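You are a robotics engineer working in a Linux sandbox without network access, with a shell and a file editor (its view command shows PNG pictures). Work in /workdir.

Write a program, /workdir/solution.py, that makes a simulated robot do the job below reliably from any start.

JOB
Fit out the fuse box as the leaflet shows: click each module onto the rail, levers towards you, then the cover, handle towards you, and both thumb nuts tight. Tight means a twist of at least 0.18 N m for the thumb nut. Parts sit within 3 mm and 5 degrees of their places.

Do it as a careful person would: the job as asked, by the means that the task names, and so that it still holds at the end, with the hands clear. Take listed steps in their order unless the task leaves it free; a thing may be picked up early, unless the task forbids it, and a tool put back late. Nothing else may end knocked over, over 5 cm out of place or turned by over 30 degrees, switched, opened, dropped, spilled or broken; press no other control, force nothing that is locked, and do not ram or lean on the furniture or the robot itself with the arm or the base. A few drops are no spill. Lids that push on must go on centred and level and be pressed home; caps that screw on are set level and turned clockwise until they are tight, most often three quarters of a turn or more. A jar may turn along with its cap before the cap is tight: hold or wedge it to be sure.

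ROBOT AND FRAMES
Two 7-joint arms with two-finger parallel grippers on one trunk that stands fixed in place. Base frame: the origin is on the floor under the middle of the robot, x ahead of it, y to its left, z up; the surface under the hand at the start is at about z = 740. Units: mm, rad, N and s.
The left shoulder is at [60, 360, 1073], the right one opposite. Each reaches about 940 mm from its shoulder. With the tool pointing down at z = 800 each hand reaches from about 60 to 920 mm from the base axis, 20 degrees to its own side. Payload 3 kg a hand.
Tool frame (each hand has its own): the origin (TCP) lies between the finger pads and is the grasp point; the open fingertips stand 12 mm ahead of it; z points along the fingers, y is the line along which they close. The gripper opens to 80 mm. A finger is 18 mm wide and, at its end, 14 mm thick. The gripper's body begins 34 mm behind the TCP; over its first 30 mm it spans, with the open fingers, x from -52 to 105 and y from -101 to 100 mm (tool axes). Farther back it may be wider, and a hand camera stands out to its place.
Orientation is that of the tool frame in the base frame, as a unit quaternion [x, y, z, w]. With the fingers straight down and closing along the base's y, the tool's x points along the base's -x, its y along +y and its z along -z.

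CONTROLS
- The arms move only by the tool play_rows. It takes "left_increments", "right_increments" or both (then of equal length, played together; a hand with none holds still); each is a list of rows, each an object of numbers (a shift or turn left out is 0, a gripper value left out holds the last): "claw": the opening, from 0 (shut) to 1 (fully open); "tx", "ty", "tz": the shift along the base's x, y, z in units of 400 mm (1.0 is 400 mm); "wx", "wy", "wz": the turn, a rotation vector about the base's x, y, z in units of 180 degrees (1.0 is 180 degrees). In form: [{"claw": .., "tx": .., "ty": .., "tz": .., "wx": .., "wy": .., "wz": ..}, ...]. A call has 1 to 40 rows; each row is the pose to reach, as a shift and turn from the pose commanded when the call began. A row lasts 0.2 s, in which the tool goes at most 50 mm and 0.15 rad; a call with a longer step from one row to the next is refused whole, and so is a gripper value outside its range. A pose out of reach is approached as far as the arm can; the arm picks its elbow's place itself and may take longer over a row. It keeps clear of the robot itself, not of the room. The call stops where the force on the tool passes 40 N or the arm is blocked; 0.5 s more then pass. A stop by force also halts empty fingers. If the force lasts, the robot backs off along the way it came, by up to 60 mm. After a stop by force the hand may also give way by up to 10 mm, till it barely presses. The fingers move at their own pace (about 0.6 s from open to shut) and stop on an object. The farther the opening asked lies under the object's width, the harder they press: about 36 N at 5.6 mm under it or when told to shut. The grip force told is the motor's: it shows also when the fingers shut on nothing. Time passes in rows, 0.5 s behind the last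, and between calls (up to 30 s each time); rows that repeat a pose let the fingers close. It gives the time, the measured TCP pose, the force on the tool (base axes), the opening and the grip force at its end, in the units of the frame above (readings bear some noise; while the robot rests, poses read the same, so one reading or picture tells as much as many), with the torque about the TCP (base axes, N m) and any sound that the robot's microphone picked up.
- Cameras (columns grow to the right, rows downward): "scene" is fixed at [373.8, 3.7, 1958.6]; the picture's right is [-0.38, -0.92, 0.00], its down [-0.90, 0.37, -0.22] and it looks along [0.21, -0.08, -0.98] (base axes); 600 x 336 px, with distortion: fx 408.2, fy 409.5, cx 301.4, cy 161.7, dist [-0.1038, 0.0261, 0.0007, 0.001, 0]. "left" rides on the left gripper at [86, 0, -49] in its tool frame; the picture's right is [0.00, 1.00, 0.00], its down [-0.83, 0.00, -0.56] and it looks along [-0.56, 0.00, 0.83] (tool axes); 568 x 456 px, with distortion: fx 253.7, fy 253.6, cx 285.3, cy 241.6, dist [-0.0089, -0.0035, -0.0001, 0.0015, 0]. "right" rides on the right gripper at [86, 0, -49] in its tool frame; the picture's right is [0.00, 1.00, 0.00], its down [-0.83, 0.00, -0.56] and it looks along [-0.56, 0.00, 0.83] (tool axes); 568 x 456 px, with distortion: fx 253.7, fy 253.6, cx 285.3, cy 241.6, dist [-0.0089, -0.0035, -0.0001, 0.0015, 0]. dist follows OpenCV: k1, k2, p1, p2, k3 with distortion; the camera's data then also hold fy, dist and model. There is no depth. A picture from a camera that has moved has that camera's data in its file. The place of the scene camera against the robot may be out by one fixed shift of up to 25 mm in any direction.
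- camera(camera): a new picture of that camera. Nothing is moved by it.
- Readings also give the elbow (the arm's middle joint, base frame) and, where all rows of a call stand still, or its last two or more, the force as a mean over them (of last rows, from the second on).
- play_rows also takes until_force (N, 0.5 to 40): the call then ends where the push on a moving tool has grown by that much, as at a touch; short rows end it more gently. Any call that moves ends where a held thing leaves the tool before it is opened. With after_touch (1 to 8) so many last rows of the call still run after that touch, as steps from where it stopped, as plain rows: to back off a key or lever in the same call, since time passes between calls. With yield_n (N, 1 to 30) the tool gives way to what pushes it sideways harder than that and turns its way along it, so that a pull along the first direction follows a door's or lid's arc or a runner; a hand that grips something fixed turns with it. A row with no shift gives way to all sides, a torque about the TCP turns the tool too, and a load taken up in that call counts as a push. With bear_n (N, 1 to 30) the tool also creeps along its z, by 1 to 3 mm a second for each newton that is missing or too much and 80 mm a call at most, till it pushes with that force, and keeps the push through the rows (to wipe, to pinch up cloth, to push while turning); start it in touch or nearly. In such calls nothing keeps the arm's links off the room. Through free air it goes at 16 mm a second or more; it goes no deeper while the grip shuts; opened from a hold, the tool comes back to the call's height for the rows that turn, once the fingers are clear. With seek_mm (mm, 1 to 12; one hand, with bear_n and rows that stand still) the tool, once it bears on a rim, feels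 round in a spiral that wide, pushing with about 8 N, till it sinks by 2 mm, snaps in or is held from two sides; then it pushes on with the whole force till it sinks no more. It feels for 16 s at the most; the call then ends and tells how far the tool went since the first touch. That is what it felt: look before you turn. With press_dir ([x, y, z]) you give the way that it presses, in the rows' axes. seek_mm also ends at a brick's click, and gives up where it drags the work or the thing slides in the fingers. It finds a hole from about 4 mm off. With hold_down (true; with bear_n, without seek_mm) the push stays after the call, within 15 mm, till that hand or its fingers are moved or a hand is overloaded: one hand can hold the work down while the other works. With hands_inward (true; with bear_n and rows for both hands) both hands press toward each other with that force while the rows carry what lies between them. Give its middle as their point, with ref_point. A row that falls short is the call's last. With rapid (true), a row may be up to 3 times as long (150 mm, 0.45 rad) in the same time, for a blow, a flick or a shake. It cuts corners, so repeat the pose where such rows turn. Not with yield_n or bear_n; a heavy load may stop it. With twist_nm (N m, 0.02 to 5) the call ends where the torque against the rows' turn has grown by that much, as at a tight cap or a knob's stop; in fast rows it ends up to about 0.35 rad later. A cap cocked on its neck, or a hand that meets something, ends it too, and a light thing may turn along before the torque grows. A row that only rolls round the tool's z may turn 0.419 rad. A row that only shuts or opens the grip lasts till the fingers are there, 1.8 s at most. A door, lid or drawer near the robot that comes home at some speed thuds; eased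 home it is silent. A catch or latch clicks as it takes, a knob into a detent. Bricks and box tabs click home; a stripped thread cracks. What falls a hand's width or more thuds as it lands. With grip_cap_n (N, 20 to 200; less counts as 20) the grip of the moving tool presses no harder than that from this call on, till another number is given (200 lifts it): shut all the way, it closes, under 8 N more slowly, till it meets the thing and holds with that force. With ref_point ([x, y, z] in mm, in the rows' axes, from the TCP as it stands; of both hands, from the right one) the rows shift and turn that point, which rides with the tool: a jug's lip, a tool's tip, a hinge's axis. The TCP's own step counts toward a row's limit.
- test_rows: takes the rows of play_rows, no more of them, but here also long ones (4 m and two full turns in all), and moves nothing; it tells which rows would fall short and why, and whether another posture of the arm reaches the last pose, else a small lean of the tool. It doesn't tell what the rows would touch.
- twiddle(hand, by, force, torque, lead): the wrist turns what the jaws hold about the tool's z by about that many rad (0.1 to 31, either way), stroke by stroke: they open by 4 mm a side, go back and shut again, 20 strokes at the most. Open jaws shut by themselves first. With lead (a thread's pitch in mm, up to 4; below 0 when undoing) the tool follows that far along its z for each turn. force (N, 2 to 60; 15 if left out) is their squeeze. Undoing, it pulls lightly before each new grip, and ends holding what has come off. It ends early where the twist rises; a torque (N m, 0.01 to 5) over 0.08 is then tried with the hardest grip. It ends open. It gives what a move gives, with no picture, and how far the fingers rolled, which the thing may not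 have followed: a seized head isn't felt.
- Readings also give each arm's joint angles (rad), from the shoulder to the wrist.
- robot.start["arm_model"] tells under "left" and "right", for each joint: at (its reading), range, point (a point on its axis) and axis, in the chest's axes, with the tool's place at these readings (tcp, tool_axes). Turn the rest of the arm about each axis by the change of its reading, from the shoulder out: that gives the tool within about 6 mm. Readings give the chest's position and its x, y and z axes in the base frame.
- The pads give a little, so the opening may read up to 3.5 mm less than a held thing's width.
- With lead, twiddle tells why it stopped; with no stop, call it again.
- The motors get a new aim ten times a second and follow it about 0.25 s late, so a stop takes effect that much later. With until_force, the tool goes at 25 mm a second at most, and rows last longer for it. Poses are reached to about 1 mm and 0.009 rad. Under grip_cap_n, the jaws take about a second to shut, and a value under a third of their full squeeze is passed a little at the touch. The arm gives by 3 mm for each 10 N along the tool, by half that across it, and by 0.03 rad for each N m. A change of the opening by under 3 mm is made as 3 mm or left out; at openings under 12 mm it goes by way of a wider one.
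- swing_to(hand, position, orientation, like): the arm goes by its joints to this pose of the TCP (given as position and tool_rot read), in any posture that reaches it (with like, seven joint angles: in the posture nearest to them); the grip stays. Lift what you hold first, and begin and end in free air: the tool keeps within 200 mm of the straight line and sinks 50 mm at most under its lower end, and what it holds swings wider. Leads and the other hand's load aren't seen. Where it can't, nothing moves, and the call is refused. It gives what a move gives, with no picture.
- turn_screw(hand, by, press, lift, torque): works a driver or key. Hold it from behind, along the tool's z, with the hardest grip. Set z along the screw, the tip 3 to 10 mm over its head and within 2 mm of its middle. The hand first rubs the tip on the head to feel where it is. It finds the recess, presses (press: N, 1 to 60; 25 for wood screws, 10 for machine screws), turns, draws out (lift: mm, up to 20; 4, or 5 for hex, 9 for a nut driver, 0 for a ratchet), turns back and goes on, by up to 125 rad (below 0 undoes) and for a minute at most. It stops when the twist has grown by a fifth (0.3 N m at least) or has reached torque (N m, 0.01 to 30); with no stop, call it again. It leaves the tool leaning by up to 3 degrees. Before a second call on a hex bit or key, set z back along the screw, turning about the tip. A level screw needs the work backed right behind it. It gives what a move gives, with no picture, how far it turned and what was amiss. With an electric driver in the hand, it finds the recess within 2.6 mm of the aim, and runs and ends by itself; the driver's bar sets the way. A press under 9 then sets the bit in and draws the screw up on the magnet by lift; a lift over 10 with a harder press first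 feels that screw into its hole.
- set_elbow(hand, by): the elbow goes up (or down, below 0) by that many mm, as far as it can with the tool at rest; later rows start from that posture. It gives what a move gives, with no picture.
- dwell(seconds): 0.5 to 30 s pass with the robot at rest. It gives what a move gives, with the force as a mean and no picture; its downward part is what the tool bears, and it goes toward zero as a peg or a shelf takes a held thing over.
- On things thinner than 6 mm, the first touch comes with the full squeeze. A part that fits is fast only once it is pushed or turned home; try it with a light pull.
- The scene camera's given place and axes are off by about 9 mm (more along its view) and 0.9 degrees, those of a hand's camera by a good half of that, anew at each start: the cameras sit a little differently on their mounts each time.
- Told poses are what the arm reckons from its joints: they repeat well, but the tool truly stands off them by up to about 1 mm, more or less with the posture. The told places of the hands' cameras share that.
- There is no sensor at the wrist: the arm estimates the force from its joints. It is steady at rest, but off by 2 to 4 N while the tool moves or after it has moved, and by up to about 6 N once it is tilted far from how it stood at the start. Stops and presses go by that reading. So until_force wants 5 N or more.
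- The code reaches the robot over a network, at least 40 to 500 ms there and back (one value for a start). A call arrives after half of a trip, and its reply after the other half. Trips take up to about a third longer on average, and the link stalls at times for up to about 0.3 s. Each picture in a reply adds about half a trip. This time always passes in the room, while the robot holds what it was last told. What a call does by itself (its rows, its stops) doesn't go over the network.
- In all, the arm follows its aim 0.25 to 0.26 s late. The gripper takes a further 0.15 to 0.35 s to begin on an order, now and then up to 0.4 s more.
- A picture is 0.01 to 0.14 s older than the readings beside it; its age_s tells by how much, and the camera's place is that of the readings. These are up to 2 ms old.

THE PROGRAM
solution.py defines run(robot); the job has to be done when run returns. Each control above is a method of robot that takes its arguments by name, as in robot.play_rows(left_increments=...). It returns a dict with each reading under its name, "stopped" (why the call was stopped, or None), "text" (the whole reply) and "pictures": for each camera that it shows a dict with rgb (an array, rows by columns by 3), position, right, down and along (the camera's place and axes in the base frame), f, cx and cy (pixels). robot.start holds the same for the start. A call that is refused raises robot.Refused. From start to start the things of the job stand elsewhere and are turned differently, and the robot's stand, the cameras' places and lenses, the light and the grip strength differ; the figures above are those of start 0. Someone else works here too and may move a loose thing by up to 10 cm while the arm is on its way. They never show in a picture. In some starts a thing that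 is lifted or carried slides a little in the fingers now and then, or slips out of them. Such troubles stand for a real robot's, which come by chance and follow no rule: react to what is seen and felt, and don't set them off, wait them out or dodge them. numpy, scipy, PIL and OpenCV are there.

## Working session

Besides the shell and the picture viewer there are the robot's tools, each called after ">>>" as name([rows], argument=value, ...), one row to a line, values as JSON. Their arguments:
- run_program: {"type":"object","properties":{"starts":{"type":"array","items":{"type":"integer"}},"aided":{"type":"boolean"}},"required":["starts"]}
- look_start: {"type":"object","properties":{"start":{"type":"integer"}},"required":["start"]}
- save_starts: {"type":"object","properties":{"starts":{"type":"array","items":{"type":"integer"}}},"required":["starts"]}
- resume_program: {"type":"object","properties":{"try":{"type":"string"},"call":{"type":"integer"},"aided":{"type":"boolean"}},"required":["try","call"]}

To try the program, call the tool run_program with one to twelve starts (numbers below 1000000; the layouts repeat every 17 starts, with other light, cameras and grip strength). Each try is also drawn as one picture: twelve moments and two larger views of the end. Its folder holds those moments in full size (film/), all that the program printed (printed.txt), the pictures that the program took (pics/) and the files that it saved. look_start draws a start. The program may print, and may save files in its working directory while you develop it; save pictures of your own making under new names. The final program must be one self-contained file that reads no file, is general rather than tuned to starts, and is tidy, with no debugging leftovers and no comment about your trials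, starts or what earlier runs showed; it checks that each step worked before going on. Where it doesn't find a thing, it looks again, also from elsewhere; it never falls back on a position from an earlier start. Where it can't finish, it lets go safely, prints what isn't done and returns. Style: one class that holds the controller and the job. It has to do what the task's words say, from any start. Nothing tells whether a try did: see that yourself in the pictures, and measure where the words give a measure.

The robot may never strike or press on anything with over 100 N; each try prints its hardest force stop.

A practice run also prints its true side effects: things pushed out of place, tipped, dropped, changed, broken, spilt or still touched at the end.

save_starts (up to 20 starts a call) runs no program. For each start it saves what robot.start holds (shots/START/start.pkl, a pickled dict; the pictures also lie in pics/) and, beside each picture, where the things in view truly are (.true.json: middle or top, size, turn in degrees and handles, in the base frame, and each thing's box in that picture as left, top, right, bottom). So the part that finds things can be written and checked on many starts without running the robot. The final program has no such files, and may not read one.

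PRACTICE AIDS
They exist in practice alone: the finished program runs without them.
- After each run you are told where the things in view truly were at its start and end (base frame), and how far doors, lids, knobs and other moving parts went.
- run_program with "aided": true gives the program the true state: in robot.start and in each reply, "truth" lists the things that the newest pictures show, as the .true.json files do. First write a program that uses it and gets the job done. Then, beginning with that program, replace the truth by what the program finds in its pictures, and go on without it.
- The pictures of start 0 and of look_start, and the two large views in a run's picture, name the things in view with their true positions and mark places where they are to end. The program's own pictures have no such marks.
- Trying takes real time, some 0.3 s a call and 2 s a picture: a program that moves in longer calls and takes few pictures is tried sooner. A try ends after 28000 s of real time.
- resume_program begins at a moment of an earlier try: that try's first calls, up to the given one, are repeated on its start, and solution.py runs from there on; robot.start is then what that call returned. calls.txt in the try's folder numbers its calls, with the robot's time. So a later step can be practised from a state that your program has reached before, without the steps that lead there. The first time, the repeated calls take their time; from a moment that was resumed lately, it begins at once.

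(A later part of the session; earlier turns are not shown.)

>>> run_program(starts=[106,108,111,116])

```text
start 106: the program ran to its end; ended at 1540 s after 712 calls; force stops 0; side effects: none; picture: runs/019_start106/film.png
truly, at the start (base frame, mm): fuse box case middle [781.0, 7.0, 779.0], turned -90.0 degrees; fuse box cover middle [842.0, -457.0, 755.0], turned 25.0 degrees; red isolator middle [887.0, 257.0, 784.0], turned -113.0 degrees; grey trip switch middle [597.0, 236.0, 758.0], turned -86.0 degrees; black breaker middle [809.0, 371.0, 784.0], turned -113.0 degrees; purple breaker middle [908.0, 306.0, 784.0], turned -113.0 degrees; blue breaker middle [777.0, 294.0, 784.0], turned -113.0 degrees; orange breaker middle [842.0, 449.0, 784.0], turned -113.0 degrees; yellow breaker middle [925.0, 346.0, 784.0], turned -113.0 degrees; green breaker middle [826.0, 410.0, 784.0], turned -113.0 degrees; blank module middle [618.0, 463.0, 749.0], turned -116.0 degrees; thumb nut middle [711.0, -322.0, 748.0], turned 115.0 degrees; thumb nut middle [640.0, -170.0, 748.0], turned -69.0 degrees
truly, at the end (base frame, mm): fuse box case middle [780.0, 7.0, 779.0], turned -90.0 degrees; fuse box cover middle [780.0, 6.0, 814.0], turned -90.0 degrees; red isolator middle [780.0, 88.0, 797.0], turned -90.0 degrees; grey trip switch middle [780.0, 52.0, 797.0], turned -90.0 degrees; black breaker middle [781.0, 25.0, 797.0], turned -90.0 degrees; purple breaker middle [780.0, 7.0, 797.0], turned -90.0 degrees; blue breaker middle [781.0, -11.0, 797.0], turned -90.0 degrees; orange breaker middle [780.0, -29.0, 797.0], turned -90.0 degrees; yellow breaker middle [780.0, -47.0, 797.0], turned -90.0 degrees; green breaker middle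 [781.0, -65.0, 797.0], turned -90.0 degrees; blank module middle [781.0, -83.0, 793.0], turned -90.0 degrees; thumb nut middle [780.0, -133.0, 817.0], turned 112.0 degrees; thumb nut middle [780.0, 147.0, 817.0], turned -21.0 degrees
ing [ 0.3   0.82  0.    1.22  0.    1.1  -0.22] got [ 0.3   0.82  0.01  1.22 -0.01  1.09 -0.21] 
      > r [ 781.  -133.3  868.4] miss [-0.1  0.5  0.5 -0.1 -0.2 -0.1] F [-1.5 -1.   0.3] w 25.0 
      > r [ 781.  -133.3  845.4] miss [-0.5 -0.3 -0.6  0.1  0.3  0.3] F [-0.9 -1.8  0.2] w 25.0 
  [v152] right [ 780.5 -133.6  844.8] t 1338.2 cpu 148
    grip second nut 0.91 [26, 27, 27, 24, 15, 3, 9, -10, -7, -1, -10, -1] [-0.33 -0.17  0.35 -0.01 -0.69 -0.  ]
    case 0.9 245 [781.32   7.31 740.39] 0.01
      > r [ 781.  -132.8  827. ] miss [ 0.7  0.1  2.7 -0.2 -0.1 -0.1] F [-0.9 -2.1  0.2] w 25.0 {'until_force': 8} stopped in row 10 (right hand): the force on the tool changed by as much as was asked; the commanded pose now lies on the row's line, as far along as the tool g
      > r [ 781.  -132.8  827. ] miss [ 0.7 -0.   2.7  0.  -0.2  0. ] F [ 1.2 -1.   3.3] w 25.0 {'until_force': 8}
      > r [ 781.7 -132.8  829.7] miss [ 0.   0.1 -0.1  0.1 -0.1 -0.1] F [-0.3 -0.8  4.9] w 25.0 {'bear_n': 6}
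    nut depth 5.57
      > r [ 781.2 -133.4  829.1] miss [0. 0. 0. 0. 0. 0.] F [-1.  -1.1 -0.2] w 39.2 twiddle fingers rolled: 6.999 strokes: 4
      > r [ 780.5 -132.7  828.2] miss [0. 0. 0. 0. 0. 0.] F [-1.1 -1.7 -0.1] w 38.9 twiddle fingers rolled: 6.999 strokes: 3
      > r [ 780.8 -132.9  827.3] miss [0. 0. 0. 0. 0. 0.] F [-0.9 -1.1  0.6] w 39.1 twiddle fingers rolled: 6.999 strokes: 4
      > r [ 779.7 -133.7  826.7] miss [0. 0. 0. 0. 0. 0.] F [-0.8 -2.5 -1.3] w 37.9 twiddle fingers rolled: 6.999 strokes: 4
      > r [ 780.2 -133.5  825.8] miss [0. 0. 0. 0. 0. 0.] F [-0.5 -0.8 -0.7] w 37.9 twiddle fingers rolled: 6.999 strokes: 4
      > r [ 780.6 -133.5  826.1] miss [0. 0. 0. 0. 0. 0.] F [-0.7 -1.2  0. ] w 37.2 twiddle fingers rolled: 3.403 strokes: 4 stopped: the twist at the wrist rose to the torque asked for
      > r [ 780.6 -133.5  826.1] miss [0. 0. 0. 0. 0. 0.] F [-0.8 -1.2 -0.1] w 40.2 
      > r [ 781.8 -134.8  879.1] miss [-0.1  0.3  0.5  0.   0.   0. ] F [-1.3 -1.  -0.7] w 40.2 
  [v153] right [ 781.7 -134.5  879.6] t 1534.5 cpu 149
    case 0.94 269 [780.84   6.82 740.49] -0.01
    seated second nut 0.87 [ 0.16  0.08  0.19 -0.03 -0.08  0.  ]
      > r [ 781.7 -134.5  920. ] miss [ 0.   0.2 -0.7  0.1  0.1 -0.1] F [-2.2 -1.3 -0.2] w 80.0 
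      > r [ 400. -560. 1050.] miss [-0.5 -0.2 -0.4 -0.1  0.1 -0.1] F [-1.  -1.7  0.7] w 80.0 swing [-0.53 -0.45 -0.    2.58  0.    1.   -0.53] got [-0.52 -0.45 -0.02  2.58 -0.01  1.   -0.52] 
The fuse box is fitted out.

start 108: the program ran to its end; ended at 1542 s after 710 calls; force stops 3, the hardest at 40 N; side effects: none; picture: runs/019_start108/film.png
truly, at the start (base frame, mm): fuse box case middle [781.0, -64.0, 779.0], turned -90.0 degrees; fuse box cover middle [892.0, -506.0, 755.0], turned 169.0 degrees; red isolator middle [735.0, 184.0, 784.0], turned -84.0 degrees; grey trip switch middle [893.0, 446.0, 758.0], turned 118.0 degrees; black breaker middle [612.0, 246.0, 784.0], turned -84.0 degrees; purple breaker middle [729.0, 237.0, 784.0], turned -84.0 degrees; blue breaker middle [621.0, 163.0, 784.0], turned -84.0 degrees; orange breaker middle [602.0, 330.0, 784.0], turned -84.0 degrees; yellow breaker middle [724.0, 281.0, 784.0], turned -84.0 degrees; green breaker middle [607.0, 288.0, 784.0], turned -84.0 degrees; blank module middle [616.0, 204.0, 781.0], turned -84.0 degrees; thumb nut middle [605.0, -282.0, 748.0], turned -151.0 degrees; thumb nut middle [530.0, -278.0, 748.0], turned 120.0 degrees; breaker holder middle [669.0, 253.0, 752.0], turned -84.0 degrees
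truly, at the end (base frame, mm): fuse box case middle [780.0, -64.0, 779.0], turned -90.0 degrees; fuse box cover middle [780.0, -65.0, 814.0], turned -90.0 degrees; red isolator middle [780.0, 17.0, 797.0], turned -90.0 degrees; grey trip switch middle [780.0, -19.0, 797.0], turned -90.0 degrees; black breaker middle [781.0, -46.0, 797.0], turned -90.0 degrees; purple breaker middle [780.0, -64.0, 797.0], turned -90.0 degrees; blue breaker middle [780.0, -82.0, 797.0], turned -90.0 degrees; orange breaker middle [780.0, -100.0, 797.0], turned -90.0 degrees; yellow breaker middle [780.0, -118.0, 797.0], turned -90.0 degrees; green breaker middle [780.0, -136.0, 797.0], turned -90.0 degrees; blank module middle [780.0, -154.0, 793.0], turned -90.0 degrees; thumb nut middle [780.0, -204.0, 817.0], turned 159.0 degrees; thumb nut middle [781.0, 76.0, 817.0], turned -148.0 degrees
4.6 swing [ 0.21  0.75 -0.    1.34  0.    1.05  0.74] got [ 0.21  0.75  0.    1.35 -0.    1.04  0.74] 
      > r [ 781.1 -204.3  867.7] miss [ 0.2 -0.6  0.4  0.2  0.2  0.1] F [-0.7 -0.6 -0.4] w 24.6 
      > r [ 781.1 -204.3  844.7] miss [0.1 0.4 0.5 0.2 0.2 0.1] F [-1.5 -0.9 -0.1] w 24.6 
  [v148] right [ 781.2 -203.9  845.2] t 1340.7 cpu 154
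    grip second nut 0.91 [13, 20, 20, 19, 14, 5, -17, -3, -13, -16, -11, -11] [-2.68  0.    2.2  -0.01 -1.   -0.  ]
    case 0.72 126 [782.19 -63.72 739.93] -0.12
      > r [ 780.1 -202.7  827.6] miss [ 0.1 -0.1  1.6 -0.2 -0.2 -0.3] F [ 0.2 -1.2  0.5] w 24.3 {'until_force': 8} stopped in row 10 (right hand): the force on the tool changed by as much as was asked; the commanded pose now lies on the row's line, as far along as the tool g
      > r [ 780.1 -202.7  827.6] miss [ 0.1 -0.2  1.6 -0.2  0.1  0.1] F [ 2.  -1.3  0.5] w 24.3 {'until_force': 8}
      > r [ 780.2 -202.9  829.2] miss [0.  0.1 0.  0.  0.  0. ] F [-0.7 -2.2  6.3] w 24.3 {'bear_n': 6}
    nut depth 4.61
      > r [ 780.9 -202.8  827.2] miss [0. 0. 0. 0. 0. 0.] F [-0.2 -0.5 -1.2] w 38.9 twiddle fingers rolled: 6.999 strokes: 3
      > r [ 781.  -203.1  826.6] miss [0. 0. 0. 0. 0. 0.] F [-0.7 -0.7 -1.3] w 37.8 twiddle fingers rolled: 6.999 strokes: 4
      > r [ 781.  -203.2  825.1] miss [0. 0. 0. 0. 0. 0.] F [-0.1 -0.4 -1.5] w 37.8 twiddle fingers rolled: 6.999 strokes: 4
      > r [ 780.3 -203.4  823.5] miss [0. 0. 0. 0. 0. 0.] F [ 0.2 -0.6 -1. ] w 37.8 twiddle fingers rolled: 6.999 strokes: 4
      > r [ 780.7 -203.8  822.8] miss [0. 0. 0. 0. 0. 0.] F [-1.1 -0.1 -0.4] w 37.8 twiddle fingers rolled: 6.999 strokes: 4
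      > r [ 779.6 -203.2  822.9] miss [0. 0. 0. 0. 0. 0.] F [ 0.2 -1.5 -1. ] w 37.8 twiddle fingers rolled: 3.246 strokes: 3 stopped: the twist at the wrist rose to the torque asked for
      > r [ 779.6 -203.2  822.9] miss [0. 0. 0. 0. 0. 0.] F [ 0.1 -1.6 -0.9] w 40.8 
      > r [ 780.6 -204.3  875.9] miss [ 0.4 -0.3 -0.2  0.   0.   0. ] F [-0.2 -0.8 -1.8] w 40.8 
  [v149] right [ 781.  -204.6  875.7] t 1537.1 cpu 155
    case 0.39 179 [781.26 -63.74 740.41] -0.14
    seated second nut 0.82 [-1.24  0.37 -0.71 -0.04 -0.15  0.  ]
      > r [ 781.  -204.6  920. ] miss [-0.5  0.4  0.   0.   0.   0. ] F [-1.1 -0.5 -0.5] w 79.9 
      > r [ 400. -560. 1050.] miss [ 0.   0.3 -1.  -0.1  0.  -0.2] F [ 0.8 -1.4 -1. ] w 79.9 swing [-0.53 -0.45 -0.    2.58  0.    1.   -0.53] got [-0.52 -0.45 -0.01  2.59 -0.01  1.   -0.52] 
The fuse box is fitted out.

start 111: the program ran to its end; ended at 2307 s after 1394 calls; force stops 3, the hardest at 40 N; side effects: none; picture: runs/019_start111/film.png
truly, at the start (base frame, mm): fuse box case middle [781.0, -205.0, 779.0], turned -90.0 degrees; fuse box cover middle [855.0, -626.0, 755.0], turned -120.0 degrees; red isolator middle [824.0, 50.0, 784.0], turned -91.0 degrees; grey trip switch middle [858.0, 332.0, 758.0], turned -96.0 degrees; black breaker middle [709.0, 127.0, 784.0], turned -91.0 degrees; purple breaker middle [825.0, 103.0, 784.0], turned -91.0 degrees; blue breaker middle [708.0, 43.0, 784.0], turned -91.0 degrees; orange breaker middle [710.0, 211.0, 784.0], turned -91.0 degrees; yellow breaker middle [825.0, 147.0, 784.0], turned -91.0 degrees; green breaker middle [710.0, 169.0, 784.0], turned -91.0 degrees; blank module middle [587.0, 90.0, 749.0], turned 136.0 degrees; thumb nut middle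 [673.0, -480.0, 748.0], turned -155.0 degrees; thumb nut middle [707.0, -536.0, 748.0], turned -29.0 degrees; breaker holder middle [767.0, 126.0, 752.0], turned -91.0 degrees
truly, at the end (base frame, mm): fuse box case middle [781.0, -205.0, 779.0], turned -90.0 degrees; fuse box cover middle [855.0, -626.0, 755.0], turned -120.0 degrees; red isolator middle [824.0, 50.0, 784.0], turned -91.0 degrees; grey trip switch middle [858.0, 332.0, 758.0], turned -96.0 degrees; black breaker middle [781.0, -187.0, 797.0], turned -90.0 degrees; purple breaker middle [781.0, -206.0, 797.0], turned -90.0 degrees; blue breaker middle [780.0, -224.0, 797.0], turned -90.0 degrees; orange breaker middle [781.0, -242.0, 797.0], turned -90.0 degrees; yellow breaker middle [781.0, -260.0, 797.0], turned -90.0 degrees; green breaker middle [781.0, -277.0, 797.0], turned -90.0 degrees; blank module middle [781.0, -295.0, 793.0], turned 90.0 degrees; thumb nut middle [673.0, -480.0, 748.0], turned -155.0 degrees; thumb nut middle [707.0, -536.0, 748.0], turned -29.0 degrees
80.6 -205.2  740.1] [-0.  0.  1.] 0 of 1
    found leaflet 0.9 0.24 [ 976.2 -216.5  740. ] [-0.5   0.    0.87] -1 of 1
    found cover 0.93 0.72 [ 854.1 -627.   740.1] [0. 0. 1.] -30 of 1
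    found red 0.94 0.47 [822.8  49.7 747.5] [0.01 0.   1.  ] -1 of 1
    found holder 0.69 0.74 [765.9 125.3 739.8] [ 0. -0.  1.] -1 of 2
    found first nut 0.98 0.48 [ 672.3 -480.6  740. ] [0. 0. 1.] -141 of 1
    found second nut 0.93 0.34 [ 706.1 -536.3  740. ] [-0. -0.  1.] -18 of 1
    found grey 0.93 0.58 [854.  293.8 757.5] [ 0. -1.  0.] -6 of 1
  plan grey weighed (6, 6) cpu 462
      0 left part [854. 294. 758.] [ 0. -1.  0.] grip [-36.   -2.9  23. ] w 46 lean 13 yaw -6 posture [643.  29.  41.] cost 1.6
      138 left part [ 510. -198.  758.] [ 0. -1.  0.] grip [-36.   -2.9  23. ] w 46 lean 13 yaw 0 posture [577.  27. 118.] cost 1.5
      138 right part [ 510. -198.  758.] [ 0. -1.  0.] grip [ 0.  -1.8 64. ] w 45 lean 52 yaw 90 posture [550.  73.  22.] cost 1.22
      122 right part [ 510. -160.  740.] [0. 0. 1.] grip [ 0.  -1.8 64. ] w 45 lean 38 yaw 90 posture [ 415.   37. -100.] cost 0.71
      122 right part [ 510. -160.  740.] [0. 0. 1.] grip [ 0.  0. 61.] w 45 lean 0 yaw 90 posture [410.  21. -21.] cost 0.14
      1 right part [ 781. -160.  759.] [-0.  0.  1.] grip [ 0.  0. 61.] w 45 lean 0 yaw -270 posture [661.  53. -30.] cost 0.0
      > r [ 400. -560. 1050.] miss [0.3 0.3 0.  0.  0.  0. ] F [ 1.6 -1.3 -0.5] w 79.5 swing [-0.53 -0.44 -0.    2.58 -0.    1.   -0.53] got [-0.52 -0.45 -0.01  2.58 -0.01  1.   -0.53] 
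      > l [ 400.3  560.  1049.9] miss [ 0.1 -0.1  0.   0.   0.   0. ] F [ 0.1 -1.6  0.9] w 58.6 
      > l [810.5 321.5 920. ] miss [ 0.1 -0.3  0.3  0.1  0.1  0. ] F [-1.4  0.8  0.7] w 58.6 swing [ 0.05  0.68 -0.    1.54  0.02  0.7  -0.07] got [ 0.04  0.68  0.01  1.54  0.    0.7  -0.06] 
  [v503] left [810.6 321.2 920.3] t 2299.8 cpu 462
    found grey 0.89 0.54 [854.2 294.1 757.5] [ 0. -1. -0.] -6 of 1
      > l [810.8 321.8 804.3] miss [ 0.7 -0.1  0.5 -0.  -0.2  0. ] F [-0.2  0.2  0.8] w 58.6 
  [v504] left [811.5 321.7 804.8] t 2301.7 cpu 462
    found grey 0.76 0.34 [856.1 294.3 757.6] [-0.  1.  0.] 174 of 4
      > l [811.5 321.7 920. ] miss [-1.   0.  -1.4  0.   0.2 -0. ] F [-1.4 -0.5  0.4] w 79.5 
      > l [ 400.  560. 1050.] miss [-0.2 -0.5 -0.1 -0.  -0.1  0.2] F [-0.2  0.1  1.8] w 79.5 swing [-0.53 -0.45 -0.    2.58 -0.    1.   -0.53] got [-0.52 -0.45 -0.02  2.58 -0.01  1.   -0.52] 
Not fitted: grey, red, cover, first nut, second nut.

start 116: the program ran to its end; ended at 1931 s after 845 calls; force stops 1, the hardest at 40 N; side effects: none; picture: runs/019_start116/film.png
truly, at the start (base frame, mm): fuse box case middle [781.0, -64.0, 779.0], turned -90.0 degrees; fuse box cover middle [876.0, -511.0, 755.0], turned -168.0 degrees; red isolator middle [599.0, 138.0, 758.0], turned 173.0 degrees; grey trip switch middle [839.0, 326.0, 784.0], turned -90.0 degrees; black breaker middle [723.0, 251.0, 784.0], turned -90.0 degrees; purple breaker middle [839.0, 229.0, 784.0], turned -90.0 degrees; blue breaker middle [723.0, 167.0, 784.0], turned -90.0 degrees; orange breaker middle [723.0, 335.0, 784.0], turned -90.0 degrees; yellow breaker middle [839.0, 273.0, 784.0], turned -90.0 degrees; green breaker middle [723.0, 293.0, 784.0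], turned -90.0 degrees; blank module middle [842.0, 453.0, 749.0], turned -127.0 degrees; thumb nut middle [700.0, -346.0, 748.0], turned -91.0 degrees; thumb nut middle [533.0, -341.0, 748.0], turned -92.0 degrees; breaker holder middle [781.0, 251.0, 752.0], turned -90.0 degrees
truly, at the end (base frame, mm): fuse box case middle [781.0, -64.0, 779.0], turned -90.0 degrees; fuse box cover middle [780.0, -62.0, 814.0], turned -90.0 degrees; red isolator middle [781.0, 17.0, 797.0], turned -90.0 degrees; grey trip switch middle [780.0, -19.0, 797.0], turned -90.0 degrees; black breaker middle [780.0, -46.0, 797.0], turned -90.0 degrees; purple breaker middle [781.0, -64.0, 797.0], turned -90.0 degrees; blue breaker middle [781.0, -82.0, 797.0], turned -90.0 degrees; orange breaker middle [781.0, -100.0, 797.0], turned -90.0 degrees; yellow breaker middle [781.0, -118.0, 797.0], turned -90.0 degrees; green breaker middle [781.0, -135.0, 797.0], turned -90.0 degrees; blank module middle [781.0, -153.0, 794.0], turned 90.0 degrees; thumb nut middle [781.0, 76.0, 817.0], turned 72.0 degrees; thumb nut middle [780.0, -204.0, 818.0], turned -137.0 degrees
.] cost 0.01
      > r [ 780.2 -203.1  920. ] miss [-0.2 -0.5  0.1 -0.   0.1  0.1] F [ 1.1  1.1 -3.1] w 23.8 swing [ 0.21  0.75 -0.    1.34  0.    1.05  0.73] got [ 0.23  0.75 -0.02  1.35  0.02  1.05  0.72] 
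      > r [ 780.2 -203.1  868.3] miss [-0.   0.9  0.3  0.  -0.1  0.1] F [-0.7  0.5 -0.6] w 23.8 
      > r [ 780.2 -203.1  845.3] miss [-0.  -0.7  0.2 -0.   0.1 -0.4] F [-1.1 -0.2 -0.3] w 23.8 
  [v190] right [ 780.2 -203.8  845.5] t 1730.2 cpu 204
    grip second nut 0.91 [30, 30, 30, 27, 1, 28, -12, 2, -11, -6, -14, -9] [-0.24  0.14 -0.18  0.01  0.01  0.  ]
    case 0.76 127 [780.96 -63.26 739.82] -0.09
      > r [ 780.3 -203.1  825.6] miss [ 0.4 -0.2  4.1 -0.1 -0.  -0.1] F [ 0.6 -1.  -0.4] w 23.8 {'until_force': 8} stopped in row 10 (right hand): the force on the tool changed by as much as was asked; the commanded pose now lies on the row's line, as far along as the tool g
      > r [ 780.3 -203.1  825.6] miss [ 0.4 -0.3  4.1 -0.2 -0.1 -0.1] F [ 0.1 -2.3  6.1] w 23.8 {'until_force': 8}
      > r [ 780.7 -203.4  829.7] miss [ 0.   0.   0.   0.1  0.1 -0. ] F [-1.5 -2.6  7.9] w 23.5 {'bear_n': 6}
    nut depth 7.1
      > r [ 780.2 -202.6  828.5] miss [0. 0. 0. 0. 0. 0.] F [-0.4 -1.9  0.6] w 37.7 twiddle fingers rolled: 6.999 strokes: 3
      > r [ 780.1 -203.5  825.5] miss [0. 0. 0. 0. 0. 0.] F [ 0.4 -1.4 -1.1] w 37.7 twiddle fingers rolled: 6.999 strokes: 4
      > r [ 780.3 -203.4  823.9] miss [0. 0. 0. 0. 0. 0.] F [-0.5 -0.6  0.3] w 37.7 twiddle fingers rolled: 6.999 strokes: 4
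      > r [ 780.7 -203.3  822.1] miss [0. 0. 0. 0. 0. 0.] F [ 0.  -1.2 -1.6] w 37.1 twiddle fingers rolled: 6.999 strokes: 4
      > r [ 779.9 -204.3  821.8] miss [0. 0. 0. 0. 0. 0.] F [ 0.2 -3.   1.9] w 57.5 twiddle fingers rolled: 5.794 strokes: 6 stopped: the twist at the wrist rose to the torque asked for
      > r [ 779.9 -204.3  821.8] miss [-0.2  1.1  0.   0.   0.   0. ] F [ 0.5 -0.3  0.5] w 39.4 
      > r [ 778.9 -203.9  874.8] miss [-0.  -0.  -0.2  0.   0.   0. ] F [-0.9 -0.4 -1.6] w 39.4 
  [v191] right [ 778.9 -203.9  874.6] t 1926.3 cpu 205
    case 0.91 256 [780.49 -63.09 740.44] -0.07
    seated second nut 0.83 [ 0.39 -0.02  0.3  -0.   -0.08  0.  ]
      > r [ 778.9 -203.9  920. ] miss [ 0.   0.2 -0.4  0.   0.   0. ] F [ 0.2 -1.   0.4] w 79.6 
      > r [ 400. -560. 1050.] miss [-0.3 -0.2  0.2 -0.   0.   0.2] F [-1.  -0.1  0.2] w 79.6 swing [-0.53 -0.45 -0.    2.58 -0.    1.   -0.53] got [-0.52 -0.45 -0.02  2.58 -0.01  1.   -0.53] 
The fuse box is fitted out.
```

```bash
cd /workdir; ls; ls runs | tail -20; wc -l src/*.py; for s in 106 108 111 116; do echo "=== $s"; grep -n "Setback\|^==" runs/019_start$s/printed.txt | cut -c1-200 | head -40; done
```

```text
dev
mk.sh
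mkfinal.sh
pics
runs
shots
solution.py
src
start0
012_start44
013_start51
013_start52
013_start61
013_start66
014_start69
014_start73
014_start80
014_start83
015_start0
016_start100
016_start89
016_start90
016_start97
017_start89
018_start89
019_start106
019_start108
019_start111
019_start116
  535 src/a_head.py
  454 src/b_vision.py
  735 src/c_job.py
   34 src/debug.py
 1758 total
=== 106
60:== black 45.7
101:== purple 109.5
173:== blue 181.1
245:== orange 255.4
317:== yellow 333.7
409:== green 436.3
486:== blank 519.3
561:== grey 600.7
637:== red 686.3
681:Setback: the red has slipped out.
793:== cover 872.3
812:Setback: the cover has slipped out.
917:== first nut 1018.5
934:Setback: the first nut has slipped out.
936:Setback: the right hand didn't get through: stopped in row 1 (right hand): the held thing left the tool; the commanded pose is now the measured one.
1010:== second nut 1313.6
=== 108
59:== black 44.2
104:Setback: the black has slipped out.
226:== purple 254.6
301:== blue 337.4
344:== orange 377.2
417:== yellow 455.9
491:== green 537.1
566:== blank 618.5
609:== grey 659.0
639:Setback: the grey has slipped out.
786:== red 866.3
802:Setback: the red has slipped out.
804:Setback: the left hand didn't get through: stopped in row 1 (left hand): the held thing left the tool; the commanded pose is now the measured one.
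883:== cover 984.7
950:== first nut 1058.7
1020:== second nut 1314.8
=== 111
58:== black 41.6
103:Setback: the black has slipped out.
221:== purple 240.8
300:== blue 325.7
341:== orange 362.6
414:== yellow 434.8
487:== green 511.0
563:== blank 588.9
635:== grey 657.7
=== 116
59:== black 48.1
105:Setback: the black has slipped out.
225:== purple 274.0
299:== blue 366.2
346:Setback: the blue has slipped out.
348:Setback: the right hand didn't get through: stopped in row 1 (right hand): the held thing left the tool; the commanded pose is now the measured one.
443:Setback: the blue has slipped out.
507:Setback: the blue has slipped out.
624:== orange 788.3
697:== yellow 874.8
773:== green 967.4
848:== blank 1054.2
957:== grey 1187.2
1000:== red 1234.6
1125:== cover 1384.9
1167:== first nut 1433.1
1237:== second nut 1697.2
```

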